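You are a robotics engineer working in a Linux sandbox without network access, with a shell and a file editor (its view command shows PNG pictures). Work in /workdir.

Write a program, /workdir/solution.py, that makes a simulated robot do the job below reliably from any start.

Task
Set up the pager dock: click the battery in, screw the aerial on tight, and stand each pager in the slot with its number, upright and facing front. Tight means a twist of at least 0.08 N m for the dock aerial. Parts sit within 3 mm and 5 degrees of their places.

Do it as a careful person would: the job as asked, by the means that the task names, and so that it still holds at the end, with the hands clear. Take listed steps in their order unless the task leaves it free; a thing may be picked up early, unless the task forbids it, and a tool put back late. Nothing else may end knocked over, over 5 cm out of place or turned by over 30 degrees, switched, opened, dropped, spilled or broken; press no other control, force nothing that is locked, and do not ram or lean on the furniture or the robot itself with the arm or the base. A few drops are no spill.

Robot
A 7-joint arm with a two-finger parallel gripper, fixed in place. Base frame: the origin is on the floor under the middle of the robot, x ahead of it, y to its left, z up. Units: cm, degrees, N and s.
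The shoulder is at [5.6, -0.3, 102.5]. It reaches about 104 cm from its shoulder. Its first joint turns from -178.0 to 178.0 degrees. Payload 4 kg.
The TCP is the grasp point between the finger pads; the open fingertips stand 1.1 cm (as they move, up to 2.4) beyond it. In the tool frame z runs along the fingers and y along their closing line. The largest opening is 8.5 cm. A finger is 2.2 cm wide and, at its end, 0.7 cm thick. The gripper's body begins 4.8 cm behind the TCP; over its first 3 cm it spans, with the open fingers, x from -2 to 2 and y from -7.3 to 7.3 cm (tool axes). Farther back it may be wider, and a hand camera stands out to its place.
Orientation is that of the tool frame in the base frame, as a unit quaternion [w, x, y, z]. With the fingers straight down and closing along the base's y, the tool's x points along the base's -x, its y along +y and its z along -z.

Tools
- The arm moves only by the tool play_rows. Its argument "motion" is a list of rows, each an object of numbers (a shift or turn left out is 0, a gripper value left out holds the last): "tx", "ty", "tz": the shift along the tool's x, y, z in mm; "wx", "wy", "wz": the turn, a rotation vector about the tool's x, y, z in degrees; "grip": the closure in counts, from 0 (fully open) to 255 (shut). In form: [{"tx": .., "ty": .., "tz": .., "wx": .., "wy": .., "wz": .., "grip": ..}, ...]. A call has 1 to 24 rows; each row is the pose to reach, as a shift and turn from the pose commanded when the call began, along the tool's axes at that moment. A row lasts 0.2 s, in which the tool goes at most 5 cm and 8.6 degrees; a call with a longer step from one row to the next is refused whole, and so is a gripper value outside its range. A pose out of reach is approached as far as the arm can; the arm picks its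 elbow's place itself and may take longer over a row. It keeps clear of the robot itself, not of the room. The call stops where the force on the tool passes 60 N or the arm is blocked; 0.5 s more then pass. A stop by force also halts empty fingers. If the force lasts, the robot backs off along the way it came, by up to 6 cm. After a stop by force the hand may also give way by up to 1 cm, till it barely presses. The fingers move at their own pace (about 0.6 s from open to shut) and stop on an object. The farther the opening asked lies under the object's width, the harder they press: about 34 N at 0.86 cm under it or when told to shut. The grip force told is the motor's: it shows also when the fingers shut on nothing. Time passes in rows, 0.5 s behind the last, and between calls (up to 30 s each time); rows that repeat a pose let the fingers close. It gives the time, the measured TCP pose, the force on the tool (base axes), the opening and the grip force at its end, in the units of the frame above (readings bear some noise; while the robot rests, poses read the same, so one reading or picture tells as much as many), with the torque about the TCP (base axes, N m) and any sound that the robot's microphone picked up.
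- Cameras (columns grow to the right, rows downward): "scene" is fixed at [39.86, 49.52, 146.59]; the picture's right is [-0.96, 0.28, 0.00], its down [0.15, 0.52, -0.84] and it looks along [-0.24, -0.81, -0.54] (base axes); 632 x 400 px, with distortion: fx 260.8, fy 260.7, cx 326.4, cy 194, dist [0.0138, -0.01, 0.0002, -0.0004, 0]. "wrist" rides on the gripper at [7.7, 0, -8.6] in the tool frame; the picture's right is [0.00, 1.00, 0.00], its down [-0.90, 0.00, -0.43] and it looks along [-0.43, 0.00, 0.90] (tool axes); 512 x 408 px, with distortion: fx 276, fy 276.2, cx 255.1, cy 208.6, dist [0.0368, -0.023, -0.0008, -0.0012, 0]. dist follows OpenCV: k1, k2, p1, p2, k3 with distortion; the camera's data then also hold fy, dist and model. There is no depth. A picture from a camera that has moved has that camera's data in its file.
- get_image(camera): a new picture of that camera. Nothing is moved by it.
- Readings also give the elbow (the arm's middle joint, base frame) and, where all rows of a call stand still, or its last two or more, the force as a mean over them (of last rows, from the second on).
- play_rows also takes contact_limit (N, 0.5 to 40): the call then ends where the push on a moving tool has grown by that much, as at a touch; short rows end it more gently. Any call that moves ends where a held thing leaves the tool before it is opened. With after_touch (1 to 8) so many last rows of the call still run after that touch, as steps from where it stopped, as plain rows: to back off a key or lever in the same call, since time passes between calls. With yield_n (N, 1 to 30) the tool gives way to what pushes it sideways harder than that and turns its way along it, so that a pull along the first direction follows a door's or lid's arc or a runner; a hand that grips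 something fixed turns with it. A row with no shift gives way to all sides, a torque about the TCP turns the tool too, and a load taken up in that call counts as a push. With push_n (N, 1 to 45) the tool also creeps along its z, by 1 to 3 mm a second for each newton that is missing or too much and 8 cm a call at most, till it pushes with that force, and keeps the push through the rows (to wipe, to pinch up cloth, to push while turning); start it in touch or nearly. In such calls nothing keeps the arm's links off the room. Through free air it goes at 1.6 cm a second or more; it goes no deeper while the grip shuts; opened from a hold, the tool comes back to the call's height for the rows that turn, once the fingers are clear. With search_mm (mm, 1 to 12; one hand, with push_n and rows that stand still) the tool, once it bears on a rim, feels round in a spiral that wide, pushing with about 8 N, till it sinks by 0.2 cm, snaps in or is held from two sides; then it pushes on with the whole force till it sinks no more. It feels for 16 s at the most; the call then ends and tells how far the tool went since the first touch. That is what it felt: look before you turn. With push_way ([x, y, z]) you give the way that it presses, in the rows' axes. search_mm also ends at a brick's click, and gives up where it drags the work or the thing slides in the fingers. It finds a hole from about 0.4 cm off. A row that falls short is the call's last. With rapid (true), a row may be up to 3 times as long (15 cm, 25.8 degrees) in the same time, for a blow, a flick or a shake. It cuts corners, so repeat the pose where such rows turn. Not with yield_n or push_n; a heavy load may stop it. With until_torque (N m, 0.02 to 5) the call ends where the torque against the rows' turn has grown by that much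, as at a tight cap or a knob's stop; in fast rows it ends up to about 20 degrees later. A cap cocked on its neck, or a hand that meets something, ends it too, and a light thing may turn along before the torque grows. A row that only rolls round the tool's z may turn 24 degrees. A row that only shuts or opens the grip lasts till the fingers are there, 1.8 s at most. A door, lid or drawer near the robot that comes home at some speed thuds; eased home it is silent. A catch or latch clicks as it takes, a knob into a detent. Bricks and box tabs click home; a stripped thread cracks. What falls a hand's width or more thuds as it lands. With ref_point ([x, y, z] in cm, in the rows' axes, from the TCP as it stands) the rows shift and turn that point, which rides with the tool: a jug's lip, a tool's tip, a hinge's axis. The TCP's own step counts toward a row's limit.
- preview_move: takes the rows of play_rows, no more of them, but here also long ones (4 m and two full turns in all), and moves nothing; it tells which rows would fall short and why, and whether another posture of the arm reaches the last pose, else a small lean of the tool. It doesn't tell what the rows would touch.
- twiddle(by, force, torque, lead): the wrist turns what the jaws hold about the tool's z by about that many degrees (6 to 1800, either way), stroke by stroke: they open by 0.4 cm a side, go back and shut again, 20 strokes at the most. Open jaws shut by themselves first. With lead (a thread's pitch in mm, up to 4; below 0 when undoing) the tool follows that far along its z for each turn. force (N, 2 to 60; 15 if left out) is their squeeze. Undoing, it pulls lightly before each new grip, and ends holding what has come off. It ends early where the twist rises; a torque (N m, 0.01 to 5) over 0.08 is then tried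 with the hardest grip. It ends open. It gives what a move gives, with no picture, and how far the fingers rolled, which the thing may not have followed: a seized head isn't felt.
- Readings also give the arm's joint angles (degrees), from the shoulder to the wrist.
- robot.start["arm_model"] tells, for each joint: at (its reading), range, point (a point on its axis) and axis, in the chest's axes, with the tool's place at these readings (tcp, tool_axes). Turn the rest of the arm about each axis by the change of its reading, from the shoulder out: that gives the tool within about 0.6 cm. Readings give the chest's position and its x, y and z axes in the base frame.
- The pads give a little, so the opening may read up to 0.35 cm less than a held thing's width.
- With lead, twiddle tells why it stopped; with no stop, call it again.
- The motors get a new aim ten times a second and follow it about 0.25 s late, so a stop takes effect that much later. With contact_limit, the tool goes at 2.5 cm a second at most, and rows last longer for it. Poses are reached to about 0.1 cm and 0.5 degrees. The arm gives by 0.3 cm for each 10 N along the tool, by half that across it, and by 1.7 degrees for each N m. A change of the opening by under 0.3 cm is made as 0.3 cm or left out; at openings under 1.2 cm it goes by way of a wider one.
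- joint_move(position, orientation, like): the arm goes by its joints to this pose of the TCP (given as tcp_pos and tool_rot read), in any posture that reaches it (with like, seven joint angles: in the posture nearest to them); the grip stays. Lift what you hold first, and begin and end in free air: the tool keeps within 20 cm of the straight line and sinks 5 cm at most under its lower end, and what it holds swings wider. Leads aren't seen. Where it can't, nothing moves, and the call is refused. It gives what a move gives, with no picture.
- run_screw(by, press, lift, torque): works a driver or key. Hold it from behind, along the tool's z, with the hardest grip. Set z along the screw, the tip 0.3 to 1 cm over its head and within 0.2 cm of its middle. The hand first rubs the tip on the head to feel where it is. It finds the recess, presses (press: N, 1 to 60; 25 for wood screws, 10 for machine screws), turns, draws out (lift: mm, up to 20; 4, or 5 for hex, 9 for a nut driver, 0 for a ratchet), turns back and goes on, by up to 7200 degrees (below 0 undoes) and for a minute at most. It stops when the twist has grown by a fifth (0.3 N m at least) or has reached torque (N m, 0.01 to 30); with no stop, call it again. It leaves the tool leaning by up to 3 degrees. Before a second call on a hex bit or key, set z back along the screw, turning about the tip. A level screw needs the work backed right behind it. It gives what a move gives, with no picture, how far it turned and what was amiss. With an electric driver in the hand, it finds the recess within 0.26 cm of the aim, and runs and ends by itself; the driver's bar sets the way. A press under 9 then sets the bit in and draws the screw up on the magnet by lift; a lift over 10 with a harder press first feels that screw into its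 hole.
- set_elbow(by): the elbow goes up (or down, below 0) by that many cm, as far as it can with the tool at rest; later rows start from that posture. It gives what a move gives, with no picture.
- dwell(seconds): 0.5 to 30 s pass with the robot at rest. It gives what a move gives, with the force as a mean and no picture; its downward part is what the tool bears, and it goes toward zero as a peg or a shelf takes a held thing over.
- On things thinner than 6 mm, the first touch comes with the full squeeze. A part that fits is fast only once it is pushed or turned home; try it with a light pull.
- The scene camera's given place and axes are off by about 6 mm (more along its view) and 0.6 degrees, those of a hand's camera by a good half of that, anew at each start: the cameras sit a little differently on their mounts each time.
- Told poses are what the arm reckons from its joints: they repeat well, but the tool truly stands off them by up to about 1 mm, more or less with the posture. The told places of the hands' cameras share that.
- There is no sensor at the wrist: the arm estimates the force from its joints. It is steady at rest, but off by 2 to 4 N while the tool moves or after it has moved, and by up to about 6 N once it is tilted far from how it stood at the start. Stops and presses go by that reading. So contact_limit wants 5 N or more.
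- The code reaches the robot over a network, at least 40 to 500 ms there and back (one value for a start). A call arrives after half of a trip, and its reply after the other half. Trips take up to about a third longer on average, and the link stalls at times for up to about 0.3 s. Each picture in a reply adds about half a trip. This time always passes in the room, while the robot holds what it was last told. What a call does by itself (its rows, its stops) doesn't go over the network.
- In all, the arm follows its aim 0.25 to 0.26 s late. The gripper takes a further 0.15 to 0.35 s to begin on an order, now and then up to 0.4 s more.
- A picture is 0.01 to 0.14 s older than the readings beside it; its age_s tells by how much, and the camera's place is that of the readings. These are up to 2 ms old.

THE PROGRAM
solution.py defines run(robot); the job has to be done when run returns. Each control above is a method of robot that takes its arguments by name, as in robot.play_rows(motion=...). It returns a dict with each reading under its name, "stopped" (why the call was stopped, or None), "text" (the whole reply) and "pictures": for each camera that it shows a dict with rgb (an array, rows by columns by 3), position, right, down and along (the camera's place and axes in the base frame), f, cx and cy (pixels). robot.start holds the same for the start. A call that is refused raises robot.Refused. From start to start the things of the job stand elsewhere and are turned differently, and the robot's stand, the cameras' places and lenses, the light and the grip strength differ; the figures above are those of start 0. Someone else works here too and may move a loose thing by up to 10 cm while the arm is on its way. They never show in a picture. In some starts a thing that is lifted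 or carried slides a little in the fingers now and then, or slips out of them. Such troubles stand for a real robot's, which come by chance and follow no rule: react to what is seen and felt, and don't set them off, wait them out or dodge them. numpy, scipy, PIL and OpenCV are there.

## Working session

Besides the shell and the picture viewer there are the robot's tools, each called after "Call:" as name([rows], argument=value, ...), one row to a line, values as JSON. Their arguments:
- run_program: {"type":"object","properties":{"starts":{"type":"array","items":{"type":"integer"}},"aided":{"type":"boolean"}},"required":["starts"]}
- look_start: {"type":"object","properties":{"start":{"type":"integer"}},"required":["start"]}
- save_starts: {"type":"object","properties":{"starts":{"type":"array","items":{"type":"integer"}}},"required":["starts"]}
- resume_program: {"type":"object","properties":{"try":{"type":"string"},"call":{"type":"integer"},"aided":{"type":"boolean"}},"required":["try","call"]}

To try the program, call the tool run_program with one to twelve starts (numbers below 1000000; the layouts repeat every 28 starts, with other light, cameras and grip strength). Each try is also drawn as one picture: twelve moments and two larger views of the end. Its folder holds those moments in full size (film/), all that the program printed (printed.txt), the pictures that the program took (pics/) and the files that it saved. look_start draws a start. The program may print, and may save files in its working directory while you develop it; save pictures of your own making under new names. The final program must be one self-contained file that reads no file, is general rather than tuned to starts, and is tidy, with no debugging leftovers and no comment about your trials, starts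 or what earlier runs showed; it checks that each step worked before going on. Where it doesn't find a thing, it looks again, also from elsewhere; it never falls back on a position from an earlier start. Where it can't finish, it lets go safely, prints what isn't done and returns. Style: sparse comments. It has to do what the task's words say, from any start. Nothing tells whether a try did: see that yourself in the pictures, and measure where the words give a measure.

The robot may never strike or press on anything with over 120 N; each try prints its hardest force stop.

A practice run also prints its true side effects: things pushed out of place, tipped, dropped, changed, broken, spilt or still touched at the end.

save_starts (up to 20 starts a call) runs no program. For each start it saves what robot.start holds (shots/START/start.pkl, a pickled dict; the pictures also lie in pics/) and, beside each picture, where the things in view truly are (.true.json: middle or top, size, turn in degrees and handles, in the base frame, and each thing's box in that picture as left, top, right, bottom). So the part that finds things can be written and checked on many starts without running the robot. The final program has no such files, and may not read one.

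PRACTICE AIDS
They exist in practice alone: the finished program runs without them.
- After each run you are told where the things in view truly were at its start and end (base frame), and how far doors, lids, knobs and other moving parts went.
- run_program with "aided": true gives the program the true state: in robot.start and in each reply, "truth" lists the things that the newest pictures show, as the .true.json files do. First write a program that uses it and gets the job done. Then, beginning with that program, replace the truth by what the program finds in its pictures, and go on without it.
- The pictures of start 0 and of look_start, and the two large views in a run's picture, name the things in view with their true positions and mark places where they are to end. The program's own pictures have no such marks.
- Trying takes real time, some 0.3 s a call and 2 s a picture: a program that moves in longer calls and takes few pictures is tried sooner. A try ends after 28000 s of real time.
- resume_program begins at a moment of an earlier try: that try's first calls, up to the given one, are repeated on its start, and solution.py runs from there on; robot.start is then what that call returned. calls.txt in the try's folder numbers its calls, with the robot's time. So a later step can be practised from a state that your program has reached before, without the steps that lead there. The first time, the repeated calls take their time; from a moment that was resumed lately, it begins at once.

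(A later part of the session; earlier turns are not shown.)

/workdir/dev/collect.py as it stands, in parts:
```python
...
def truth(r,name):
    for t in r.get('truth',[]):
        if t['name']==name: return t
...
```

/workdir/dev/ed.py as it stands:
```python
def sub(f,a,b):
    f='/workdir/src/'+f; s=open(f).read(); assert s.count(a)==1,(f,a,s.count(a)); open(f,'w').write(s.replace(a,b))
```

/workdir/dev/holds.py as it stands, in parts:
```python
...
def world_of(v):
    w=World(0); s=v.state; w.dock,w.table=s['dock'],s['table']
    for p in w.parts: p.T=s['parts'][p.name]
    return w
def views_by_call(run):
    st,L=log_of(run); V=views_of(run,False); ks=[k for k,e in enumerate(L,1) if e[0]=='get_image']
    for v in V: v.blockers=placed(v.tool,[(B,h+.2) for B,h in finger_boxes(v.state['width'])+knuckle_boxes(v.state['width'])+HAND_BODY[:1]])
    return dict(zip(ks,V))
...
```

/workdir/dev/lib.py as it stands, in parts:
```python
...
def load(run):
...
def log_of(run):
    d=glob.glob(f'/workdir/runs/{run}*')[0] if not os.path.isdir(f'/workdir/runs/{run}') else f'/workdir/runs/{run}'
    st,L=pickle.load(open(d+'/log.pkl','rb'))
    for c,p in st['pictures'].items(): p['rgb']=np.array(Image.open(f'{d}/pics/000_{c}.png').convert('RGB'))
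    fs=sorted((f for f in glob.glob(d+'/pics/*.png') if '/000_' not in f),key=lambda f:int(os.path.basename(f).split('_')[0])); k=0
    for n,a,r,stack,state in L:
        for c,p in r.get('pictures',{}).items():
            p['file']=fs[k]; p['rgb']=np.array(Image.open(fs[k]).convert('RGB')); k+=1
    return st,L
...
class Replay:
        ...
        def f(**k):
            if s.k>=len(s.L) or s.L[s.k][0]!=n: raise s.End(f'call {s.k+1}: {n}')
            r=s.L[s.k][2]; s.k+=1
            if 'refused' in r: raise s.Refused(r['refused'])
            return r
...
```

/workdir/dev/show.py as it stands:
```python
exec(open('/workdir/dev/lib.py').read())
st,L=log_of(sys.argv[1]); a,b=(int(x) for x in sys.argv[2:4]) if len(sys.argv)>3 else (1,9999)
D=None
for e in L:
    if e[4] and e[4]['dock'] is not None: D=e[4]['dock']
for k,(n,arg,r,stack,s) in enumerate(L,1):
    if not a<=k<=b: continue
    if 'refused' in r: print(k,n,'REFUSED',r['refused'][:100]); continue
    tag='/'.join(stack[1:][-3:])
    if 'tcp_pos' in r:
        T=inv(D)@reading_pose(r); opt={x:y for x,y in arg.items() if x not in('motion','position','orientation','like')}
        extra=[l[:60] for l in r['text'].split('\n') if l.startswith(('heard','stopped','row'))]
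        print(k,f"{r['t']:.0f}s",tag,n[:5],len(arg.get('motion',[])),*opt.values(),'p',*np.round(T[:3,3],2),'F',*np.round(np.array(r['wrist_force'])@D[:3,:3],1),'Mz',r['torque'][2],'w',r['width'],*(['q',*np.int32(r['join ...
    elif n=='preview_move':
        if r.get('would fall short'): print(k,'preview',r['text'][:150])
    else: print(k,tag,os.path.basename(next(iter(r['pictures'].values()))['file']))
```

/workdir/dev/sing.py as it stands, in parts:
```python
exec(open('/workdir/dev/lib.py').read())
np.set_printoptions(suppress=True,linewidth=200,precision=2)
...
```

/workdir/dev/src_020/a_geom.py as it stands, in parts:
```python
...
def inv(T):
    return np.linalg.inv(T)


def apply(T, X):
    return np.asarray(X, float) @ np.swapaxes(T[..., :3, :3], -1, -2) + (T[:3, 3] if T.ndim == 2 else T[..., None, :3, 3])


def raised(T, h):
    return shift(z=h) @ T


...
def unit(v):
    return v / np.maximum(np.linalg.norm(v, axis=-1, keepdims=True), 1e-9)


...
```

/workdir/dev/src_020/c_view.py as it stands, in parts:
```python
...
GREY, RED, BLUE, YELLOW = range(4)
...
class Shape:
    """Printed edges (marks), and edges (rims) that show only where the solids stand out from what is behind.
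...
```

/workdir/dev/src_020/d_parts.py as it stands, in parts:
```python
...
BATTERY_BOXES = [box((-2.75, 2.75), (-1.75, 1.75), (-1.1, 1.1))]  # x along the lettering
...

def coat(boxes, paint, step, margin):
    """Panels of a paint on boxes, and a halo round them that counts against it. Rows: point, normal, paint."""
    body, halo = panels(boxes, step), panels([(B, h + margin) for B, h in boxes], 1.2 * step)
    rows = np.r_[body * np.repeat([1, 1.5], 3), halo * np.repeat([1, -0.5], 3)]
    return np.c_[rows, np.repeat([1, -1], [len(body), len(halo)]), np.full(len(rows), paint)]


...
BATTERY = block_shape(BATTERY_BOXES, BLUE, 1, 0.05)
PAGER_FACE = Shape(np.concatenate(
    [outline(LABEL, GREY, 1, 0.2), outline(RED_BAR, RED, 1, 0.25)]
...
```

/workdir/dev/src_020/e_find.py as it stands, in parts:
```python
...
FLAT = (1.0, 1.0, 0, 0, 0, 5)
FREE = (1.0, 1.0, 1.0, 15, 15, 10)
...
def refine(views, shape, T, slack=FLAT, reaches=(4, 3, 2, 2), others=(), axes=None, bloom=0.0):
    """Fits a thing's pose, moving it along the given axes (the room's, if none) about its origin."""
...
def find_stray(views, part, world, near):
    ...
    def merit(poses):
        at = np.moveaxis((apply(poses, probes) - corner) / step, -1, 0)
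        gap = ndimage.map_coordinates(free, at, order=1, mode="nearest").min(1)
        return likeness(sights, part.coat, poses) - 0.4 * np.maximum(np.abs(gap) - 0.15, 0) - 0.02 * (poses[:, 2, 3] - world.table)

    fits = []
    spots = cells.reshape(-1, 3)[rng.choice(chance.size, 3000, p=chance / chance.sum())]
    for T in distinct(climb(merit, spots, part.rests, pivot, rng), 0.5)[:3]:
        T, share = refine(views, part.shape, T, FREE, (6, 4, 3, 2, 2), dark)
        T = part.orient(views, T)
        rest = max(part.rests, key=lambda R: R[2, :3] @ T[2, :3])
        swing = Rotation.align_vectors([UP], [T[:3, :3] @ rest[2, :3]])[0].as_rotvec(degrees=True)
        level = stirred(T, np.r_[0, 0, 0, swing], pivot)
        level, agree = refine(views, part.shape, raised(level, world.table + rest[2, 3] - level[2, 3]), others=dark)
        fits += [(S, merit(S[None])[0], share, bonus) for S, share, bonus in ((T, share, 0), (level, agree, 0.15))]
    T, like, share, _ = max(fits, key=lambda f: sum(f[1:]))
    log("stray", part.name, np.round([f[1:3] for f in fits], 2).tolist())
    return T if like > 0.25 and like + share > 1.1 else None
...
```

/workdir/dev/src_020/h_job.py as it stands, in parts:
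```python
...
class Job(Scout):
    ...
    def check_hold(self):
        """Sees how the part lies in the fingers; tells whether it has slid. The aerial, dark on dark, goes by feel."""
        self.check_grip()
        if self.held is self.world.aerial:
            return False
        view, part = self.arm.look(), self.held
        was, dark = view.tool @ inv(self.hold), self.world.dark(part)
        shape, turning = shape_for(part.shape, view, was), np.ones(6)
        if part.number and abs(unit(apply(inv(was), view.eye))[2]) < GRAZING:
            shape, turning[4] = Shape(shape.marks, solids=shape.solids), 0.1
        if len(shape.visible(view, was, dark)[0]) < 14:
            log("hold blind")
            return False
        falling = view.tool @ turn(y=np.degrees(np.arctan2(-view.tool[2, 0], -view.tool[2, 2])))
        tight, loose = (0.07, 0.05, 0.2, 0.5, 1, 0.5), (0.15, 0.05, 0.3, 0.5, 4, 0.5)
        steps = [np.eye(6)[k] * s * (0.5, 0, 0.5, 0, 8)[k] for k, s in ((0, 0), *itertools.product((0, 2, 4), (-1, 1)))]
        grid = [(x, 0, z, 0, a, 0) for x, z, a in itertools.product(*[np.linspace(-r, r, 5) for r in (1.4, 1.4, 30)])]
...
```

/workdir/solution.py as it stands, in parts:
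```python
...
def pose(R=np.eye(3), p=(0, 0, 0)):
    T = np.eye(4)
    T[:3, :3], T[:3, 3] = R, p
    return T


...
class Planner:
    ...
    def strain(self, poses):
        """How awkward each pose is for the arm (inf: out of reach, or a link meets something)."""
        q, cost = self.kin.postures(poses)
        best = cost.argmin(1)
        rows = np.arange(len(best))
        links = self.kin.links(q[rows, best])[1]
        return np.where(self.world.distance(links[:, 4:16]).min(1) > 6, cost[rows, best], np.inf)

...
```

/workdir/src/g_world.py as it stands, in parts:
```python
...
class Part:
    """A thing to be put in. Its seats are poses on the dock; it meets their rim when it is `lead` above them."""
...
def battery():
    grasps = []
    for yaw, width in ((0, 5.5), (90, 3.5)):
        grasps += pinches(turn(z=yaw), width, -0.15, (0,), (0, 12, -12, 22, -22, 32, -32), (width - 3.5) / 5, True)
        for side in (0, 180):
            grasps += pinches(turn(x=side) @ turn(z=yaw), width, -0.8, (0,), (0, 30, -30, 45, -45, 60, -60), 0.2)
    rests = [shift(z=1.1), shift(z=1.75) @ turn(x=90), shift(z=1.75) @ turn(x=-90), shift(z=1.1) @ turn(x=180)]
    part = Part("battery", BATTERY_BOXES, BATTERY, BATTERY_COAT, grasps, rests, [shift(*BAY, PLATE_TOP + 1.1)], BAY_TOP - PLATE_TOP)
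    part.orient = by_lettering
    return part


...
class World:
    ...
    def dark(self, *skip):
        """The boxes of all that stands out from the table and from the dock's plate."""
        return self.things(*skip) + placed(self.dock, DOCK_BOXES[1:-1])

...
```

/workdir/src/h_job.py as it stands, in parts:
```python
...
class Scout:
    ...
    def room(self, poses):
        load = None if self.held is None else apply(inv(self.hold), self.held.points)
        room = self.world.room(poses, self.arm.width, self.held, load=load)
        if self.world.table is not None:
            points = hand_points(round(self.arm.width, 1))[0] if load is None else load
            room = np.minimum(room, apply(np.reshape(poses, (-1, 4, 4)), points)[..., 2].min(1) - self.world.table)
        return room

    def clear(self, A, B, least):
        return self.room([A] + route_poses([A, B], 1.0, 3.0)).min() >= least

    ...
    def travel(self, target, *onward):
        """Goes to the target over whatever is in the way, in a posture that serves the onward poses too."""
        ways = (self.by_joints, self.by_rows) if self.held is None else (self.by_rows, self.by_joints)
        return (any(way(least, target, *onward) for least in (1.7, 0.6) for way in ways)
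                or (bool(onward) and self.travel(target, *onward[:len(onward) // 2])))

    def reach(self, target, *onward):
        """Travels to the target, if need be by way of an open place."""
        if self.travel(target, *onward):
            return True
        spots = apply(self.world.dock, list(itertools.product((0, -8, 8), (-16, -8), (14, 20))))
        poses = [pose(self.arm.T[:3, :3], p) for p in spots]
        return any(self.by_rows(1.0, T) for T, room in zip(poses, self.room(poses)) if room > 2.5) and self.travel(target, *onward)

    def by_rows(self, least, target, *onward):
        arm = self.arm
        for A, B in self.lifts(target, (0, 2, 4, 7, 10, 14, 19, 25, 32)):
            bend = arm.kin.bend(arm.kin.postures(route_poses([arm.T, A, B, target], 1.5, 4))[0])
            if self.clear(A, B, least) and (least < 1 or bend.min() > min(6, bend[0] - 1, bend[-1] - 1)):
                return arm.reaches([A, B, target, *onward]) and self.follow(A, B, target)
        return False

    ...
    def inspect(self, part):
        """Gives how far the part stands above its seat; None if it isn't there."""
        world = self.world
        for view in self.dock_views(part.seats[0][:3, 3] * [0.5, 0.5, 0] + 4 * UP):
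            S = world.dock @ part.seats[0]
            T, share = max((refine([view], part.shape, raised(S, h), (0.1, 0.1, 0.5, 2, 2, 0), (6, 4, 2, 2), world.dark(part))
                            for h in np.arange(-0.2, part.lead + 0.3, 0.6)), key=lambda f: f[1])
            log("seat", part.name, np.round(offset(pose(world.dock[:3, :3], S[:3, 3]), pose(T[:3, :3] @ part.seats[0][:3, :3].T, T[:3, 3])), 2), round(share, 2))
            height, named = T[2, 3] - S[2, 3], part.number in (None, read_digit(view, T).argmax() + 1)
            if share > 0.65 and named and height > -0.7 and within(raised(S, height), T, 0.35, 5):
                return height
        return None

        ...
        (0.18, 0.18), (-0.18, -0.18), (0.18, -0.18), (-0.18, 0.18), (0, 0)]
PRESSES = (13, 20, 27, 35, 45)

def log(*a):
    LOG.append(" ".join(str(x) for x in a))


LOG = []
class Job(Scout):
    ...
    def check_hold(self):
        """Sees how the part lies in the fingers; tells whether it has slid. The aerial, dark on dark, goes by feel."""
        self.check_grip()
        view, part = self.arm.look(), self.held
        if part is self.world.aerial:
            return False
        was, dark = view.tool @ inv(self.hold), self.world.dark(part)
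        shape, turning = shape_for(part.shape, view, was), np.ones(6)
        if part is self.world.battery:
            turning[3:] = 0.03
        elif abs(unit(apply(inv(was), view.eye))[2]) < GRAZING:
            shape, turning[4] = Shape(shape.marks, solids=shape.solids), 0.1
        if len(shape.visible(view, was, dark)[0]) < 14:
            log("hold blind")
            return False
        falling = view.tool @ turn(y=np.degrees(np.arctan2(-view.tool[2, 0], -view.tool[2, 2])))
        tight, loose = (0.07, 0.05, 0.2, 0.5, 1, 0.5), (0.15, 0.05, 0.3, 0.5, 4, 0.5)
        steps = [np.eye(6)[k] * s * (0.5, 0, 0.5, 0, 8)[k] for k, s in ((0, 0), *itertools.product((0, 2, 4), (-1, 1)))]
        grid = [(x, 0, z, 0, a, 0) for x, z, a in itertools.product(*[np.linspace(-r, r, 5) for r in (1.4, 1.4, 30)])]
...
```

View /tmp/a.png

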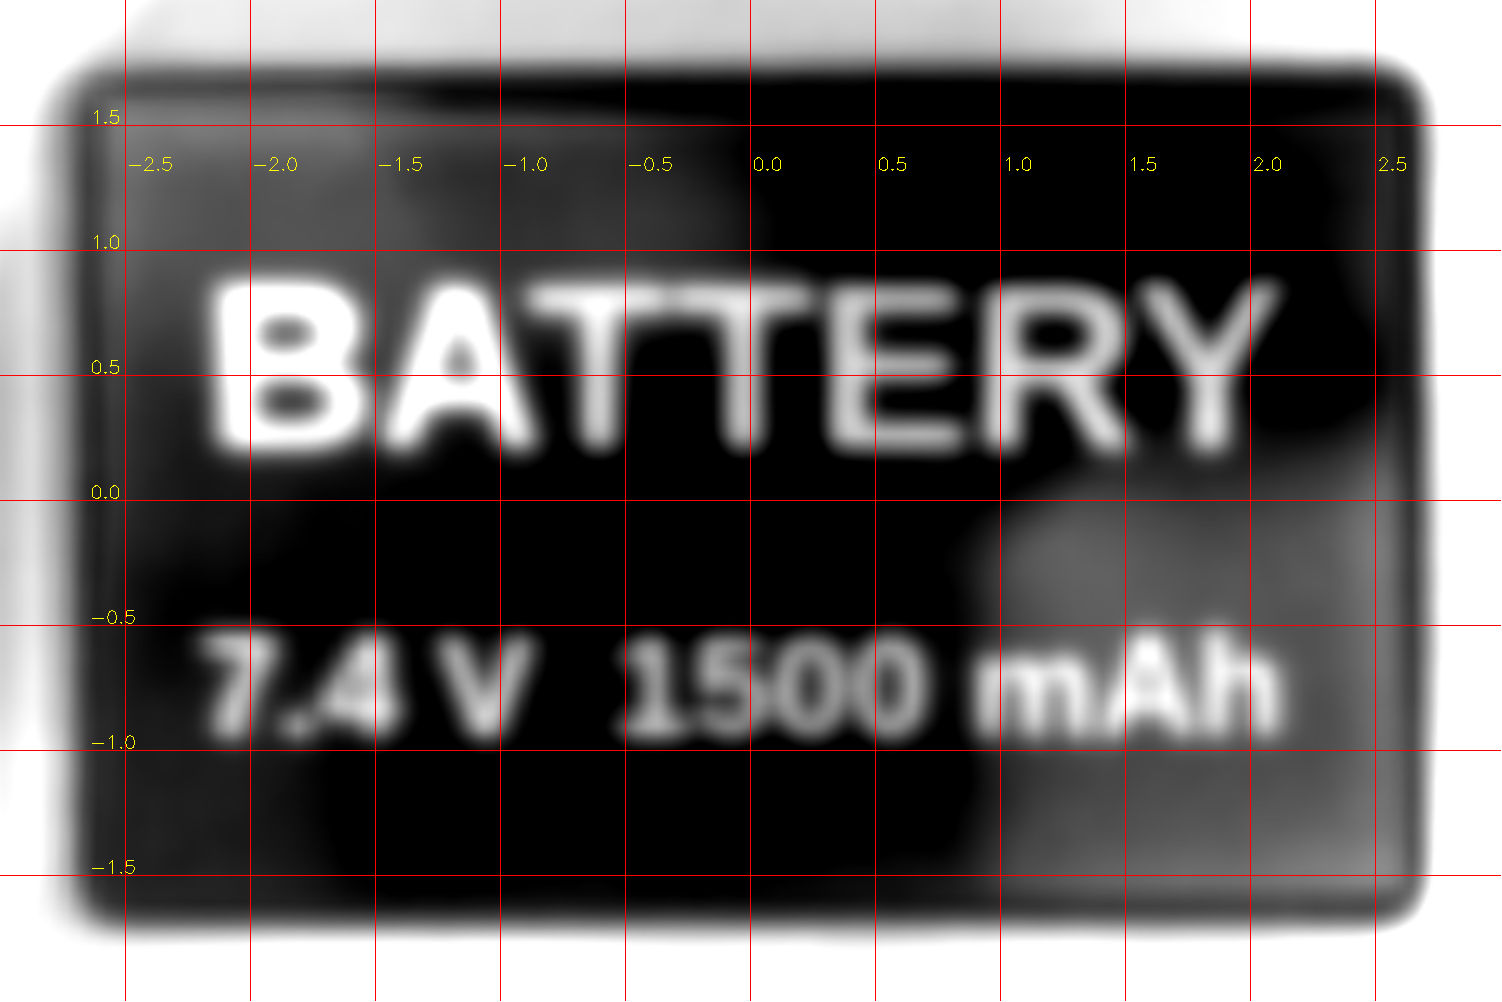

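```bash
cd /workdir && cat > /tmp/e.py <<'E'
exec(open('/workdir/dev/ed.py').read())
sub('d_parts.py','''def coat(boxes''','''def lettering_marks():
    """The tops and feet of the battery's two lines of lettering, and the sides of its upright strokes."""
    lines = ((0.87, -1, (-2.0, -1.8, -1.17, -0.75, -0.5, -0.15, 0.1, 0.45, 0.7, 1.05, 1.25)),
             (0.2, 1, (-2.0, -1.8, -0.61, -0.02, 0.45, 0.7, 1.02, 1.84)),
             (-0.55, -1, (-2.05, -1.52, -0.38, -0.08, 0.24, 0.55)), (-0.95, 1, (-1.05, -0.38, -0.08, 0.24, 0.55)))
    stems = [*itertools.product((-2.06, -0.61, -0.02, 0.39, 1.02), (0.4, 0.65)), (1.84, 0.3), (1.84, 0.4)]
    return np.array([(x, y, 1.1, 1, 0, 0, 0, side, 0, GREY) for y, side, xs in lines for x in xs]
                    + [(x - 0.075 * side, y, 1.1, 0, 1, 0, side, 0, 0, GREY) for x, y in stems for side in (-1, 1)])


def battery_shape(view, T):
    """The battery's outline; where the lettering shows, that stands in for the sides in view, which mirror the ground."""
    eye, half = apply(inv(T), view.eye), BATTERY_BOXES[0][1][:2]
    if unit(eye)[2] < 0.5:
        return BATTERY
    mirroring = (BATTERY.rims[:, :2] * np.sign(eye[:2]) > half - 0.1) & (np.abs(eye[:2]) > half)
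    return Shape(LETTERING, BATTERY.rims[~mirroring.any(1)], BATTERY.solids, BATTERY.sign)


def coat(boxes''')
sub('d_parts.py','''PAGER_FACE = Shape(''','''LETTERING = lettering_marks()
PAGER_FACE = Shape(''')
sub('g_world.py','''Part("battery", BATTERY_BOXES, BATTERY, ''','''Part("battery", BATTERY_BOXES, battery_shape, ''')
sub('e_find.py','''        T, share = refine(views, part.shape, T, FREE, (6, 4, 3, 2, 2), dark)
''','''        T, share = refine(views, part.shape, part.orient(views, T), FREE, (6, 4, 3, 2, 2), dark)
''')
sub('h_job.py','''        if part is self.world.battery:
            turning[3:] = 0.03
        elif abs(''','''        if part.number and abs(''')
E
python /tmp/e.py; cat > dev/batfit.py <<'E'
exec(open('/workdir/dev/holds.py').read().split("if __name__")[0])
class A: pass
for run in sys.argv[1:]:
    V=views_by_call(run); print(run); hold=None
    for k,v in V.items():
        s=v.state; t=v.truth.get('dock battery')
        if not t or 'survey' in v.stack: continue
        w=world_of(v); p=w.battery; err=lambda T:f"{np.round(T[:3,3]-t['centre'],2)} tilt {np.degrees(np.arccos(min(1,T[2,2]))):.1f}/{t['tilt']}"
        if 'sight' in v.stack and p.T is not None and np.linalg.norm((v.tool-p.T)[:3,3])<12 and p.T[2,3]<93:
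            T,sh=refine([v],p.shape,p.T,FLAT,(8,5,3,2),w.dark(p)); print(' ',k,'sight',round(sh,2),err(T)); hold=None
        elif s['held']=='battery' and 'check_hold' in v.stack:
            j=Job.__new__(Job); j.world=w; j.held=p; j.hold=s['hold'] if hold is None else hold; j.check_grip=lambda:0; j.arm=A(); j.arm.look=lambda:v; LOG.clear()
            j.check_hold(); hold=j.hold; print(' ',k,LOG[0],err(v.tool@inv(hold)))
        elif 'inspect' in v.stack and p.T is None:
            S=w.dock@p.seats[0]
            T,sh=max((refine([v],p.shape,raised(S,h),(0.1,0.1,0.5,2,2,0),(6,4,2,2),w.dark(p)) for h in np.arange(-0.2,p.lead+0.3,0.6)),key=lambda f:f[1]); print(' ',k,'seat',round(sh,2),err(T))
E
python dev/batfit.py 021_start22 021_start21 020_start9 019_start3 020_start13 017_start25 020_start23 | cut -c1-130
```

```text
Shell command timed out.
Tool interaction exceeded 880.0 seconds.
```

```bash

```

```text
(no output)
```

```bash
cd /workdir; uptime; ps aux --sort=-%cpu | head -5 | cut -c1-160; free -m; grep -c "battery_shape" src/*.py; grep -n "part.orient" src/e_find.py; grep -n "turning" src/h_job.py; ls -la dev/batfit.py
```

```text
 01:04:41 up  8:05,  0 users,  load average: 0.17, 1.88, 1.89
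USER       PID %CPU %MEM    VSZ   RSS TTY      STAT START   TIME COMMAND
root        50  2.7  0.0      0     0 ?        S     2026  13:22 [kswapd0]
root         1  0.2  0.3  66852 12728 ?        S<Ll  2026   1:22 /process_api --firecracker-init --addr 0.0.0.0:2024 --max-ws-buffer-size 32768 --block-local-co
root      6186  0.1  0.0      0     0 ?        I    00:20   0:03 [kworker/0:2-mm_percpu_wq]
               total        used        free      shared  buff/cache   available
Mem:            3984         299        3774          13          71        3685
Swap:              0           0           0
src/a_geom.py:0
src/b_arm.py:0
src/c_view.py:0
src/d_parts.py:1
src/e_find.py:0
src/f_robot.py:0
src/g_world.py:1
src/h_job.py:0
303:        T, share = refine(views, part.shape, part.orient(views, T), FREE, (6, 4, 3, 2, 2), dark)
304:        T = part.orient(views, T)
352:        shape, turning = shape_for(part.shape, view, was), np.ones(6)
354:            shape, turning[4] = Shape(shape.marks, solids=shape.solids), 0.1
364:            fits = [refine([view], shape, view.tool @ nudge(v) @ inv(self.hold), slack * turning, (7, 4, 2, 2), dark, falling, 1.0)
365:                    for v in starts * turning]
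-rw-r--r-- 1 agent agent 1239 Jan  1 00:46 dev/batfit.py
```

```bash
cd /workdir && python - <<'E'
s=open('dev/lib.py').read()
s=s.replace("""    st,L=pickle.load(open(d+'/log.pkl','rb'))
    for c,p in st['pictures']""","""    st,L=pickle.load(open(d+'/log.pkl','rb')); L=L[:int(os.environ.get('UPTO',99999))]
    for c,p in st['pictures']""")
open('dev/lib.py','w').write(s)
E
ulimit -v 2800000; for r in 021_start22 021_start21 020_start9 019_start3 020_start13 017_start25 020_start23; do UPTO=$([ $r = 021_start22 ] && echo 140 || echo 86) timeout 60 python dev/batfit.py $r | cut -c1-130; done
```

```text
021_start22
  35 sight 1.0 [-0.11 -0.05  0.01] tilt 0.0/0
  37 sight 1.0 [-0.08 -0.06  0.01] tilt 0.0/0
  41 hold [-0.01 -0.04 -0.07 -0.2   0.01  0.21] 1.0 0.8 [-0.06 -0.1   0.02] tilt 0.7/0
  44 hold [-0.01 -0.05 -0.07 -0.23 -0.06  0.08] 1.0 0.7 [-0.07 -0.06 -0.03] tilt 0.7/0
  50 hold [-0.01 -0.04 -0.07 -0.2  -0.07  0.08] 1.0 0.8 [-0.1  -0.13 -0.02] tilt 0.4/0
  64 seat 0.74 [-0.12  0.25  0.33] tilt 1.3/16
  77 seat 0.73 [-0.11  0.25  0.32] tilt 1.2/16
  88 hold [-0.  0. -0. -0. -0.  0.] 0.45 0.0 [-0.03 -0.88  1.11] tilt 54.1/16
  91 hold [-0.  0.  0.  0.  0.  0.] 0.45 0.0 [-0.04 -0.88  1.08] tilt 54.1/16
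  104 seat 0.77 [-0.04 -0.28 -0.27] tilt 1.0/12
  119 seat 0.69 [-0.07 -0.28 -0.22] tilt 0.5/13
  135 seat 1.0 [-0.07 -0.02  0.05] tilt 0.9/0
021_start21
  36 sight 1.0 [-0.05 -0.07  0.02] tilt 0.0/0
  38 sight 1.0 [-0.03 -0.08  0.02] tilt 0.0/0
  42 hold [ 0.   -0.02 -0.11 -0.06  0.03  0.16] 1.0 0.7 [-0.03 -0.03  0.02] tilt 0.0/0
  45 hold [ 0.   -0.02 -0.09 -0.36 -0.04  0.01] 1.0 0.5 [ 0.07 -0.03  0.11] tilt 0.0/0
  56 seat 1.0 [-0.04  0.01  0.17] tilt 1.3/0
  72 seat 1.0 [-0.02 -0.01  0.11] tilt 1.5/0
020_start9
  37 sight 0.99 [-0.05 -0.09 -0.05] tilt 0.0/0
  39 sight 1.0 [-0.06 -0.08 -0.05] tilt 0.0/0
  43 hold [ 0.03 -0.01 -0.11  0.04 -0.   -0.1 ] 1.0 1.1 [ 0.05  0.03 -0.09] tilt 0.9/0
  46 hold [ 0.04 -0.01 -0.1  -0.14 -0.04 -0.2 ] 1.0 1.1 [ 0.06  0.01 -0.05] tilt 0.9/0
  53 hold [ 0.03 -0.08  0.18 -0.   -0.   -0.16] 1.0 3.2 [-0.04 -0.1  -0.12] tilt 9.1/6
  56 hold [ 0.   -0.01 -0.01 -0.29 -0.03 -0.05] 0.99 0.2 [ 0.02 -0.06 -0.04] tilt 9.2/6
  62 hold [-0.   -0.04  0.06 -0.51 -0.03 -0.1 ] 0.99 1.5 [ 0.04 -0.18 -0.17] tilt 9.4/6
  74 seat 0.99 [0.02 0.08 0.15] tilt 1.4/5
019_start3
  36 sight 0.9 [0.04 0.03 0.02] tilt 0.0/0
  38 sight 0.99 [0.07 0.01 0.02] tilt 0.0/0
  42 hold [ 0.01 -0.06 -0.11  0.24 -0.02 -0.03] 1.0 0.7 [ 0.07 -0.04  0.12] tilt 0.8/0
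  45 hold [ 0.01 -0.04 -0.05 -0.34  0.   -0.04] 1.0 0.6 [ 0.1  -0.02  0.03] tilt 0.5/0
  55 seat 0.98 [ 0.02 -0.06  0.11] tilt 3.0/3
020_start13
  34 sight 1.0 [ 0.06 -0.02 -0.01] tilt 0.0/0
  36 sight 1.0 [ 0.03 -0.04 -0.01] tilt 0.0/0
  40 hold [ 0.02  0.02 -0.03  0.1  -0.02  0.06] 1.0 0.6 [-0.08 -0.05 -0.04] tilt 0.0/0
  43 hold [ 0.02  0.03 -0.07 -0.45 -0.05  0.07] 1.0 0.7 [-0.08 -0.06 -0.02] tilt 0.0/0
  51 sight 1.0 [ 0.04 -0.09 -0.01] tilt 0.0/0
  53 sight 1.0 [ 0.05 -0.11 -0.01] tilt 0.0/0
  57 hold [ 0.01  0.02 -0.03 -0.08  0.27  0.11] 1.0 0.6 [-0.01 -0.11 -0.04] tilt 0.4/0
  61 hold [ 0.01  0.03 -0.02 -0.08  0.02  0.06] 1.0 0.6 [ 0.01 -0.08 -0.06] tilt 0.3/0
  70 seat 1.0 [ 0.02 -0.09  0.04] tilt 1.0/0
017_start25
  39 sight 1.0 [ 0.02  0.02 -0.02] tilt 0.0/0
  41 sight 0.0 [ 6.82 -0.77 -0.02] tilt 0.0/0
  46 seat 0.36 [21.4  13.92  1.49] tilt 0.7/0
  49 seat 0.4 [21.42 13.84  1.54] tilt 0.4/0
  53 seat 0.41 [21.47 13.86  1.36] tilt 0.6/0
  56 seat 0.23 [21.4  13.84  1.81] tilt 0.2/0
  66 sight 1.0 [ 0.02  0.   -0.02] tilt 0.0/0
  68 sight 1.0 [ 0.01 -0.03 -0.02] tilt 0.0/0
  72 hold [-0.03  0.02 -0.01 -0.04 -0.49  0.03] 1.0 0.8 [-0.02 -0.04 -0.07] tilt 0.9/0
  75 hold [-0.02  0.02 -0.01 -0.08 -0.56 -0.08] 1.0 0.8 [-0.02 -0.02 -0.02] tilt 0.6/0
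  77 hold [-0.02  0.02 -0.   -0.08 -0.58 -0.07] 1.0 0.8 [-0.04 -0.01 -0.09] tilt 0.2/0
  85 seat 0.99 [ 0.08 -0.01 -0.1 ] tilt 1.1/0
020_start23
  36 sight 1.0 [ 0.12  0.04 -0.05] tilt 0.0/0
  38 sight 0.99 [ 0.12  0.06 -0.05] tilt 0.0/0
  42 hold [ 0.01  0.01 -0.11 -0.16  0.    0.04] 1.0 1.1 [ 0.06  0.1  -0.08] tilt 0.0/0
  45 hold [ 0.01  0.01 -0.11 -0.25 -0.06 -0.05] 1.0 1.0 [-0.01  0.08 -0.11] tilt 0.1/0
  55 seat 0.99 [0.05 0.11 0.01] tilt 0.9/4
```

```bash
cd /workdir && cat runs/019_*/log.txt runs/020_*/log.txt | awk '$2=="seat"{print $3,$NF}' | awk '{k=$1; v=$2; if(v<0.93) a[k]=a[k]" "v; n[k]++} END{for(k in n) print k,n[k],a[k]}'; ulimit -v 2800000; UPTO=66 timeout 60 python dev/show.py 021_start3 30 64 q | cut -c1-190
```

```text
battery 23  0.39 0.54 0.45 0.38 0.66 0.67 0.68 0.67
pager 131  0.89 0.27 0.12 0.08 0.22 0.82 0.0 0.1 0.17 0.18 0.18 0.17 0.1 0.92
aerial 30 
30 59s by_joints/follow/glide play_ 1 p -5.58 -9.63 15.7 F 2.8 -1.1 0.6 Mz 0.19 w 8.51 q -13 14 1 94 31 64 -82
31 64s <genexpr>/by_joints/swing_to joint 0 p 0.08 -3.2 18.37 F 0.5 -4.0 0.7 Mz -0.32 w 8.51 q -33 27 14 61 -8 87 -154
32 survey/look_at/look 041_wrist.png
33 69s pick/reach_for/grip play_ 1 p 0.13 -3.14 18.38 F 1.3 -3.0 0.6 Mz -0.26 w 6.99 q -33 27 14 62 -8 86 -153
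34 preview would fall short: row 1, 2, 3, 4 (row 1: joint 6 at its end (1 is at the shoulder); short by 2.0 cm and 2.0 degrees; another posture of the arm reache
35 preview would fall short: row 1, 2, 3, 4 (row 1: joint 6 at its end (1 is at the shoulder); short by 2.0 cm and 2.0 degrees; another posture of the arm reache
36 preview would fall short: row 1, 2, 3, 4 (row 1: joint 6 at its end (1 is at the shoulder); short by 2.0 cm and 2.0 degrees; another posture of the arm reache
37 preview would fall short: row 1, 2, 3, 4 (row 1: joint 6 at its end (1 is at the shoulder); short by 2.0 cm and 2.0 degrees; another posture of the arm reache
38 preview would fall short: row 1, 2, 3, 4 (row 1: joint 6 at its end (1 is at the shoulder); short by 2.0 cm and 2.0 degrees; another posture of the arm reache
39 preview would fall short: row 1, 2, 3, 4 (row 1: joint 6 at its end (1 is at the shoulder); short by 2.0 cm and 2.0 degrees; another posture of the arm reache
40 preview would fall short: row 1, 2, 3, 4 (row 1: joint 6 at its end (1 is at the shoulder); short by 2.0 cm and 2.0 degrees; another posture of the arm reache
41 preview would fall short: row 1, 2, 3, 4 (row 1: joint 6 at its end (1 is at the shoulder); short by 2.0 cm and 2.0 degrees; another posture of the arm reache
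43 79s by_rows/follow/glide play_ 24 p 0.13 -3.25 31.94 F 2.1 -2.1 0.7 Mz -0.09 w 6.99 q -41 35 -2 22 0 117 -160
44 preview would fall short: row 1 (row 1: joint 6 at its end (1 is at the shoulder); short by 1.8 cm and 0.0 degrees; another posture of the arm reaches the las
45 preview would fall short: row 1 (row 1: joint 6 at its end (1 is at the shoulder); short by 0.9 cm and 0.0 degrees; another posture of the arm reaches the las
46 preview would fall short: row 1 (row 1: joint 6 at its end (1 is at the shoulder); short by 1.8 cm and 0.0 degrees; another posture of the arm reaches the las
47 preview would fall short: row 1 (row 1: joint 6 at its end (1 is at the shoulder); short by 0.9 cm and 0.0 degrees; another posture of the arm reaches the las
48 preview would fall short: row 1 (row 1: joint 6 at its end (1 is at the shoulder); short by 1.8 cm and 0.0 degrees; another posture of the arm reaches the las
49 preview would fall short: row 1 (row 1: joint 6 at its end (1 is at the shoulder); short by 0.9 cm and 0.0 degrees; another posture of the arm reaches the las
50 preview would fall short: row 1 (row 1: joint 6 at its end (1 is at the shoulder); short by 1.8 cm and 0.0 degrees; another posture of the arm reaches the las
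51 84s place/withdraw/grip play_ 1 p 0.12 -3.25 31.96 F 2.0 -2.0 0.7 Mz -0.07 w 8.51 q -41 35 -2 22 0 117 -160
52 85s by_joints/follow/glide play_ 5 p 0.12 -3.25 32.19 F 2.1 -3.0 0.4 Mz -0.2 w 8.51 q -41 35 -2 21 0 118 -160
53 preview would fall short: row 1, 2, 3, 4 (row 1: joint 6 at its end (1 is at the shoulder); short by 3.6 cm and 0.0 degrees; another posture of the arm reache
54 101s <genexpr>/by_joints/swing_to joint 0 p 5.06 -6.65 16.98 F 2.5 -1.8 1.0 Mz 0.03 w 8.51 q -78 11 -23 97 -20 50 114
55 dock_views/look_at/look 069_wrist.png
56 103s by_joints/follow/glide play_ 1 p 5.07 -6.61 17.1 F 2.2 -1.1 0.6 Mz -0.04 w 8.51 q -78 11 -23 97 -20 50 114
57 109s <genexpr>/by_joints/swing_to joint 0 p 17.73 -4.9 17.12 F 0.5 -2.6 -0.9 Mz -0.04 w 8.51 q -65 12 -1 92 -10 49 24
58 search/look_at/look 073_wrist.png
59 110s by_joints/follow/glide play_ 1 p 17.73 -4.91 17.13 F 0.4 -2.5 -0.9 Mz -0.03 w 8.51 q -65 12 -1 92 -10 49 24
60 114s <genexpr>/by_joints/swing_to joint 0 p 15.99 -0.93 18.53 F 1.5 -2.2 1.1 Mz -0.11 w 8.51 q -53 23 2 70 1 70 -19
61 search/look_at/look 076_wrist.png
62 116s pick/reach_for/grip play_ 1 p 16.01 -0.95 18.55 F 2.8 -1.7 0.4 Mz -0.06 w 4.99 q -53 23 2 70 1 70 -20
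63 124s <genexpr>/by_joints/swing_to joint 0 p 17.84 3.93 14.44 F 2.3 -2.8 1.6 Mz -0.25 w 4.99 q -63 52 -4 23 -8 108 110
64 125s by_joints/follow/glide play_ 2 p 17.83 3.89 10.43 F 1.9 -2.1 1.5 Mz -0.22 w 4.99 q -63 50 -1 34 -10 99 113
```

```bash
cd /workdir && cat > /tmp/e.py <<'E'
exec(open('/workdir/dev/ed.py').read())
sub('h_job.py','if share > 0.65 and named','if share > 0.8 and named')
sub('h_job.py','PRESSES = (13, 20, 27, 35, 45)','PRESSES = (13, 20, 27, 35, 43)')
sub('h_job.py','''        poses = [pose(self.arm.T[:3, :3], p) for p in spots]
        return any(self.by_rows(1.0, T) for T, room in zip(poses, self.room(poses)) if room > 2.5) and self.travel(target, *onward)
''','''        for like in (self.arm.T, target):
            poses = np.array([pose(like[:3, :3], p) for p in spots])
            cost = np.where(self.room(poses) > 2.5, self.plan.strain(poses), np.inf)
            if any(self.travel(poses[i]) for i in np.argsort(cost)[:4] if cost[i] < 6) and self.travel(target, *onward):
                return True
        return False
''')
E
python /tmp/e.py && cp -r src dev/src_022 && dev/mk.sh dev/tail.py && python -c "import ast;ast.parse(open('/workdir/solution.py').read())"
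```

```text
(no output)
```

Call:
run_program(starts=[13,22,26,27,12,11], aided=true)

```text
start 13: the program ran to its end; ended at 1143 s after 471 calls; force stops 0; side effects: none; picture: runs/022_start13/film.png
truly, at the start (base frame, cm): number six pager middle [53.8, -5.5, 91.6], turned -119.0 degrees; number three pager middle [44.4, -13.3, 91.6], turned -131.0 degrees; number eight pager middle [38.8, -21.2, 91.6], turned -137.0 degrees; number one pager middle [34.9, -26.7, 91.6], turned -140.0 degrees; number four pager middle [29.3, -30.9, 91.6], turned -132.0 degrees; number seven pager middle [21.1, -37.0, 91.6], turned -140.0 degrees; number two pager middle [56.1, -23.2, 91.6], turned -125.0 degrees; number five pager middle [37.8, -47.6, 91.6], turned -113.0 degrees; dock battery middle [44.7, -55.4, 92.0], turned 23.0 degrees; dock aerial middle [59.2, -12.4, 94.4], turned -139.0 degrees; pager dock middle [49.2, -36.4, 93.1], turned -135.0 degrees; lid middle [65.4, -30.0, 111.9], turned -135.0 degrees
truly, at the end (base frame, cm): number six pager middle [43.6, -35.9, 97.7], turned -135.0 degrees; number three pager middle [51.0, -33.2, 97.7], turned -135.0 degrees; number eight pager middle [48.3, -40.7, 97.7], turned -135.0 degrees; number one pager middle [46.2, -28.4, 97.7], turned -135.0 degrees; number four pager middle [53.5, -35.6, 97.7], turned -135.0 degrees; number seven pager middle [46.0, -38.3, 97.7], turned -135.0 degrees; number two pager middle [48.6, -30.8, 97.7], turned -135.0 degrees; number five pager middle [41.1, -33.4, 97.7], turned -135.0 degrees; dock battery middle [56.6, -39.6, 94.2], turned -135.0 degrees; dock aerial middle [50.7, -45.8, 97.0], turned 177.0 degrees; pager dock middle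 [49.2, -36.4, 93.1], turned -135.0 degrees; lid middle [65.4, -30.0, 111.9], turned -135.0 degrees; water bottle middle [65.4, -30.0, 101.5], turned -135.0 degrees; rubber stamp middle [62.9, -44.5, 94.8], turned -135.0 degrees; lid middle [73.3, -22.4, 102.5], turned -135.0 degrees; takeaway cup middle [73.2, -22.3, 96.5], turned -135.0 degrees
truly, parts that move: microwave door turns from 0 (shut) to 100 (open) degrees: 0 at the start, 0 to 0 on the way, 0 at the end; power slider slides from 0 (shut) to 12 (open) mm: 12 at the start, 12 to 12 on the way, 12 at the end; print key slides from 0 (shut) to 2 (open) mm: -0 at the start, -0 to -0 on the way, -0 at the end; paper lid turns from 0 (shut) to 100 (open) degrees: -0 at the start, -0 to -0 on the way, -0 at the end
Trouble: the battery isn't in the fingers.
The dock is set up.
cpu 45

start 22: the program ran to its end; ended at 795 s after 428 calls; force stops 0; side effects: none; picture: runs/022_start22/film.png
truly, at the start (base frame, cm): number six pager middle [51.6, -47.5, 91.6], turned -163.0 degrees; number three pager middle [36.5, -42.3, 91.6], turned -178.0 degrees; number eight pager middle [27.8, -41.7, 91.6], turned -173.0 degrees; number one pager middle [21.0, -42.6, 91.6], turned 178.0 degrees; number four pager middle [14.2, -41.0, 91.6], turned -178.0 degrees; number seven pager middle [6.3, -42.4, 91.6], turned -169.0 degrees; number two pager middle [37.5, -55.7, 91.6], turned -175.0 degrees; number five pager middle [6.6, -54.5, 91.6], turned 151.0 degrees; dock battery middle [10.5, -76.1, 92.0], turned 175.0 degrees; dock aerial middle [44.4, -48.1, 94.4], turned -179.0 degrees; pager dock middle [24.0, -60.5, 93.1], turned 180.0 degrees; lid middle [40.0, -67.5, 111.9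], turned 180.0 degrees; water bottle middle [40.0, -67.5, 101.5], turned 180.0 degrees
truly, at the end (base frame, cm): number six pager middle [20.3, -56.1, 97.7], turned 180.0 degrees; number three pager middle [27.5, -59.5, 97.7], turned 180.0 degrees; number eight pager middle [20.3, -62.9, 97.7], turned 180.0 degrees; number one pager middle [27.5, -52.7, 97.7], turned 180.0 degrees; number four pager middle [27.4, -62.9, 97.7], turned 180.0 degrees; number seven pager middle [20.3, -59.5, 97.7], turned 180.0 degrees; number two pager middle [27.5, -56.1, 97.7], turned 180.0 degrees; number five pager middle [20.4, -52.6, 97.7], turned 180.0 degrees; dock battery middle [26.9, -68.0, 94.2], turned 180.0 degrees; dock aerial middle [18.4, -68.1, 97.0], turned 150.0 degrees; lid middle [40.0, -67.5, 111.9], turned 180.0 degrees; pager dock middle [23.9, -60.5, 93.1], turned 180.0 degrees; water bottle middle [40.0, -67.5, 101.5], turned 180.0 degrees; rubber stamp middle [28.0, -76.0, 94.8], turned 180.0 degrees; lid middle [51.0, -67.7, 102.5], turned 180.0 degrees; takeaway cup middle [51.0, -67.5, 96.5], turned 180.0 degrees
truly, parts that move: microwave door turns from 0 (shut) to 100 (open) degrees: 0 at the start, 0 to 0 on the way, 0 at the end; power slider slides from 0 (shut) to 12 (open) mm: 12 at the start, 12 to 12 on the way, 12 at the end; print key slides from 0 (shut) to 2 (open) mm: -0 at the start, -0 to -0 on the way, -0 at the end; paper lid turns from 0 (shut) to 100 (open) degrees: -0 at the start, -0 to -0 on the way, -0 at the end; ink pad lid turns from 0 (shut) to 180 (open) degrees: 180 at the start, 180 to 180 on the way, 180 at the end
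The dock is set up.
cpu 31

start 26: the program ran to its end; ended at 988 s after 464 calls; force stops 0; side effects: none; picture: runs/022_start26/film.png
truly, at the start (base frame, cm): number six pager middle [59.1, -9.1, 91.6], turned -124.0 degrees; number three pager middle [52.2, -12.9, 91.6], turned -132.0 degrees; number eight pager middle [49.1, -20.1, 91.6], turned -141.0 degrees; number one pager middle [39.6, -24.8, 91.6], turned -138.0 degrees; number four pager middle [36.5, -30.7, 91.6], turned -136.0 degrees; number seven pager middle [31.2, -35.0, 91.6], turned -143.0 degrees; number two pager middle [63.7, -24.7, 91.6], turned -139.0 degrees; number five pager middle [40.0, -45.9, 91.6], turned -120.0 degrees; dock battery middle [48.1, -53.3, 92.0], turned -120.0 degrees; dock aerial middle [67.2, -15.3, 91.8], turned 38.0 degrees; pager dock middle [56.2, -36.4, 93.1], turned -135.0 degrees
truly, at the end (base frame, cm): number six pager middle [50.5, -35.8, 97.7], turned -135.0 degrees; number three pager middle [58.0, -33.2, 97.7], turned -135.0 degrees; number eight pager middle [55.2, -40.7, 97.7], turned -135.0 degrees; number one pager middle [53.2, -28.4, 97.7], turned -135.0 degrees; number four pager middle [60.4, -35.6, 97.7], turned -135.0 degrees; number seven pager middle [52.8, -38.3, 97.7], turned -135.0 degrees; number two pager middle [55.6, -30.8, 97.7], turned -135.0 degrees; number five pager middle [48.1, -33.4, 97.7], turned -135.0 degrees; dock battery middle [63.5, -39.6, 94.2], turned -135.0 degrees; dock aerial middle [57.6, -45.7, 97.0], turned -176.0 degrees; pager dock middle [56.1, -36.4, 93.1], turned -135.0 degrees; lid middle [72.5, -30.1, 111.9], turned -135.0 degrees; water bottle middle [72.5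, -30.1, 101.5], turned -135.0 degrees; rubber stamp middle [70.0, -44.5, 94.8], turned -135.0 degrees; lid middle [80.4, -22.4, 102.5], turned -135.0 degrees; takeaway cup middle [80.3, -22.3, 96.5], turned -135.0 degrees
truly, parts that move: microwave door turns from 0 (shut) to 100 (open) degrees: 0 at the start, 0 to 0 on the way, 0 at the end; power slider slides from 0 (shut) to 12 (open) mm: 12 at the start, 12 to 12 on the way, 12 at the end; print key slides from 0 (shut) to 2 (open) mm: -0 at the start, -0 to -0 on the way, -0 at the end; paper lid turns from 0 (shut) to 100 (open) degrees: -0 at the start, -0 to -0 on the way, -0 at the end
Trouble: the arm was stopped on its way.
The dock is set up.
cpu 44

start 27: the program ran to its end; ended at 794 s after 418 calls; force stops 0; side effects: none; picture: runs/022_start27/film.png
truly, at the start (base frame, cm): number six pager middle [50.7, -15.6, 91.6], turned -142.0 degrees; number three pager middle [45.6, -20.1, 91.6], turned -132.0 degrees; number eight pager middle [39.3, -26.7, 91.6], turned -127.0 degrees; number one pager middle [34.4, -32.6, 91.6], turned -143.0 degrees; number four pager middle [28.9, -38.5, 91.6], turned -137.0 degrees; number seven pager middle [21.7, -44.1, 91.6], turned -125.0 degrees; number two pager middle [57.8, -30.7, 91.6], turned -134.0 degrees; number five pager middle [37.4, -55.3, 91.6], turned -154.0 degrees; dock battery middle [43.3, -62.9, 92.0], turned -117.0 degrees; dock aerial middle [61.9, -21.4, 94.4], turned -143.0 degrees; pager dock middle [49.1, -43.5, 93.1], turned -135.0 degrees; lid middle [65.4, -37.1, 111.9], turned -135.0 degrees; water bottle middle [65.4, -37.1, 101.5], turned -135.0 degrees
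truly, at the end (base frame, cm): number six pager middle [43.5, -42.8, 97.7], turned -136.0 degrees; number three pager middle [51.0, -40.2, 97.7], turned -135.0 degrees; number eight pager middle [48.2, -47.7, 97.7], turned -135.0 degrees; number one pager middle [46.2, -35.3, 97.7], turned -135.0 degrees; number four pager middle [53.4, -42.6, 97.7], turned -135.0 degrees; number seven pager middle [45.9, -45.2, 97.7], turned -135.0 degrees; number two pager middle [48.6, -37.8, 97.7], turned -135.0 degrees; number five pager middle [41.1, -40.4, 97.7], turned -135.0 degrees; dock battery middle [56.5, -46.7, 94.2], turned -135.0 degrees; dock aerial middle [50.6, -52.8, 97.0], turned 172.0 degrees; pager dock middle [49.1, -43.4, 93.1], turned -135.0 degrees; lid middle [65.4, -37.1, 111.9], turned -135.0 degrees; water bottle middle [65.4, -37.1, 101.5], turned -135.0 degrees; rubber stamp middle [62.9, -51.6, 94.8], turned -135.0 degrees; lid middle [73.3, -29.4, 102.5], turned -135.0 degrees; takeaway cup middle [73.2, -29.3, 96.5], turned -135.0 degrees
truly, parts that move: microwave door turns from 0 (shut) to 100 (open) degrees: 0 at the start, 0 to 0 on the way, 0 at the end; power slider slides from 0 (shut) to 12 (open) mm: 12 at the start, 12 to 12 on the way, 12 at the end; print key slides from 0 (shut) to 2 (open) mm: -0 at the start, -0 to -0 on the way, -0 at the end; paper lid turns from 0 (shut) to 100 (open) degrees: -0 at the start, -0 to -0 on the way, -0 at the end
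The dock is set up.
cpu 34

start 12: the program ran to its end; ended at 958 s after 473 calls; force stops 0; side effects: none; picture: runs/022_start12/film.png
truly, at the start (base frame, cm): number six pager middle [56.0, -11.6, 91.6], turned -146.0 degrees; number three pager middle [39.9, -13.6, 91.6], turned -121.0 degrees; number eight pager middle [33.9, -18.0, 91.6], turned -136.0 degrees; number one pager middle [28.4, -25.6, 91.6], turned -147.0 degrees; number four pager middle [20.6, -30.3, 91.6], turned -129.0 degrees; number seven pager middle [16.2, -38.5, 91.6], turned -124.0 degrees; number two pager middle [50.4, -23.2, 91.6], turned -141.0 degrees; number five pager middle [26.5, -46.8, 91.6], turned -127.0 degrees; dock battery middle [40.0, -53.8, 92.0], turned 76.0 degrees; dock aerial middle [46.5, -11.2, 94.4], turned -146.0 degrees; lid middle [58.3, -30.0, 111.9], turned -135.0 degrees; lid middle [66.2, -22.4, 102.5], turned -135.0 degrees; water bottle middle [58.3, -30.0, 101.5], turned -135.0 degrees
truly, at the end (base frame, cm): number six pager middle [36.4, -35.9, 97.7], turned -135.0 degrees; number three pager middle [43.9, -33.2, 97.7], turned -135.0 degrees; number eight pager middle [41.2, -40.7, 97.7], turned -135.0 degrees; number one pager middle [39.1, -28.4, 97.7], turned -135.0 degrees; number four pager middle [46.3, -35.6, 97.7], turned -135.0 degrees; number seven pager middle [38.9, -38.3, 97.7], turned -135.0 degrees; number two pager middle [41.5, -30.8, 97.7], turned -135.0 degrees; number five pager middle [34.0, -33.5, 97.7], turned -135.0 degrees; dock battery middle [49.5, -39.6, 94.2], turned -135.0 degrees; dock aerial middle [43.6, -45.8, 97.0], turned 139.0 degrees; lid middle [58.3, -30.0, 111.9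], turned -135.0 degrees; pager dock middle [42.1, -36.4, 93.1], turned -135.0 degrees; water bottle middle [58.3, -30.0, 101.5], turned -135.0 degrees; lid middle [66.2, -22.4, 102.5], turned -135.0 degrees; rubber stamp middle [55.9, -44.5, 94.8], turned -135.0 degrees; takeaway cup middle [66.1, -22.3, 96.5], turned -135.0 degrees
truly, parts that move: power slider slides from 0 (shut) to 12 (open) mm: 12 at the start, 12 to 12 on the way, 12 at the end; print key slides from 0 (shut) to 2 (open) mm: -0 at the start, -0 to -0 on the way, -0 at the end; microwave door turns from 0 (shut) to 100 (open) degrees: 0 at the start, 0 to 0 on the way, 0 at the end; ink pad lid turns from 0 (shut) to 180 (open) degrees: 180 at the start, 180 to 180 on the way, 180 at the end
The dock is set up.
cpu 52

start 11: the program ran to its end; ended at 1045 s after 517 calls; force stops 0; side effects: none; picture: runs/022_start11/film.png
truly, at the start (base frame, cm): number six pager middle [55.6, -0.5, 91.6], turned -161.0 degrees; number three pager middle [45.4, -7.4, 91.6], turned -156.0 degrees; number eight pager middle [39.3, -12.4, 91.6], turned -130.0 degrees; number one pager middle [32.8, -18.0, 91.6], turned -136.0 degrees; number four pager middle [29.0, -25.2, 91.6], turned -134.0 degrees; number seven pager middle [23.3, -30.1, 91.6], turned -128.0 degrees; number two pager middle [55.0, -14.3, 91.6], turned -142.0 degrees; number five pager middle [32.6, -37.5, 91.6], turned -138.0 degrees; dock battery middle [40.9, -43.4, 92.0], turned -120.0 degrees; dock aerial middle [65.2, -11.0, 94.4], turned -153.0 degrees; lid middle [65.4, -23.0, 111.9], turned -135.0 degrees
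truly, at the end (base frame, cm): number six pager middle [43.5, -28.7, 97.7], turned -135.0 degrees; number three pager middle [51.1, -26.0, 97.7], turned -135.0 degrees; number eight pager middle [48.4, -33.5, 97.7], turned -135.0 degrees; number one pager middle [46.2, -21.2, 97.7], turned -135.0 degrees; number four pager middle [53.5, -28.4, 97.7], turned -135.0 degrees; number seven pager middle [46.0, -31.1, 97.7], turned -134.0 degrees; number two pager middle [48.6, -23.6, 97.7], turned -135.0 degrees; number five pager middle [41.2, -26.4, 97.7], turned -135.0 degrees; dock battery middle [56.6, -32.4, 94.2], turned -135.0 degrees; dock aerial middle [50.8, -38.6, 97.0], turned -168.0 degrees; pager dock middle [49.2, -29.3, 93.1], turned -135.0 degrees; lid middle [65.4, -23.0, 111.9], turned -135.0 degrees; water bottle middle [65.4, -23.0, 101.5], turned -135.0 degrees; rubber stamp middle [62.9, -37.5, 94.8], turned -135.0 degrees; lid middle [73.3, -15.3, 102.5], turned -135.0 degrees; takeaway cup middle [73.2, -15.2, 96.5], turned -135.0 degrees
truly, parts that move: power slider slides from 0 (shut) to 12 (open) mm: 12 at the start, 12 to 12 on the way, 12 at the end; print key slides from 0 (shut) to 2 (open) mm: -0 at the start, -0 to -0 on the way, -0 at the end; microwave door turns from 0 (shut) to 100 (open) degrees: 0 at the start, 0 to 0 on the way, 0 at the end
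Trouble: the pager 3 isn't in the fingers.
Trouble: the arm was stopped on its way.
Trouble: the pager 1 isn't in the fingers.
The dock is set up.
cpu 47
```

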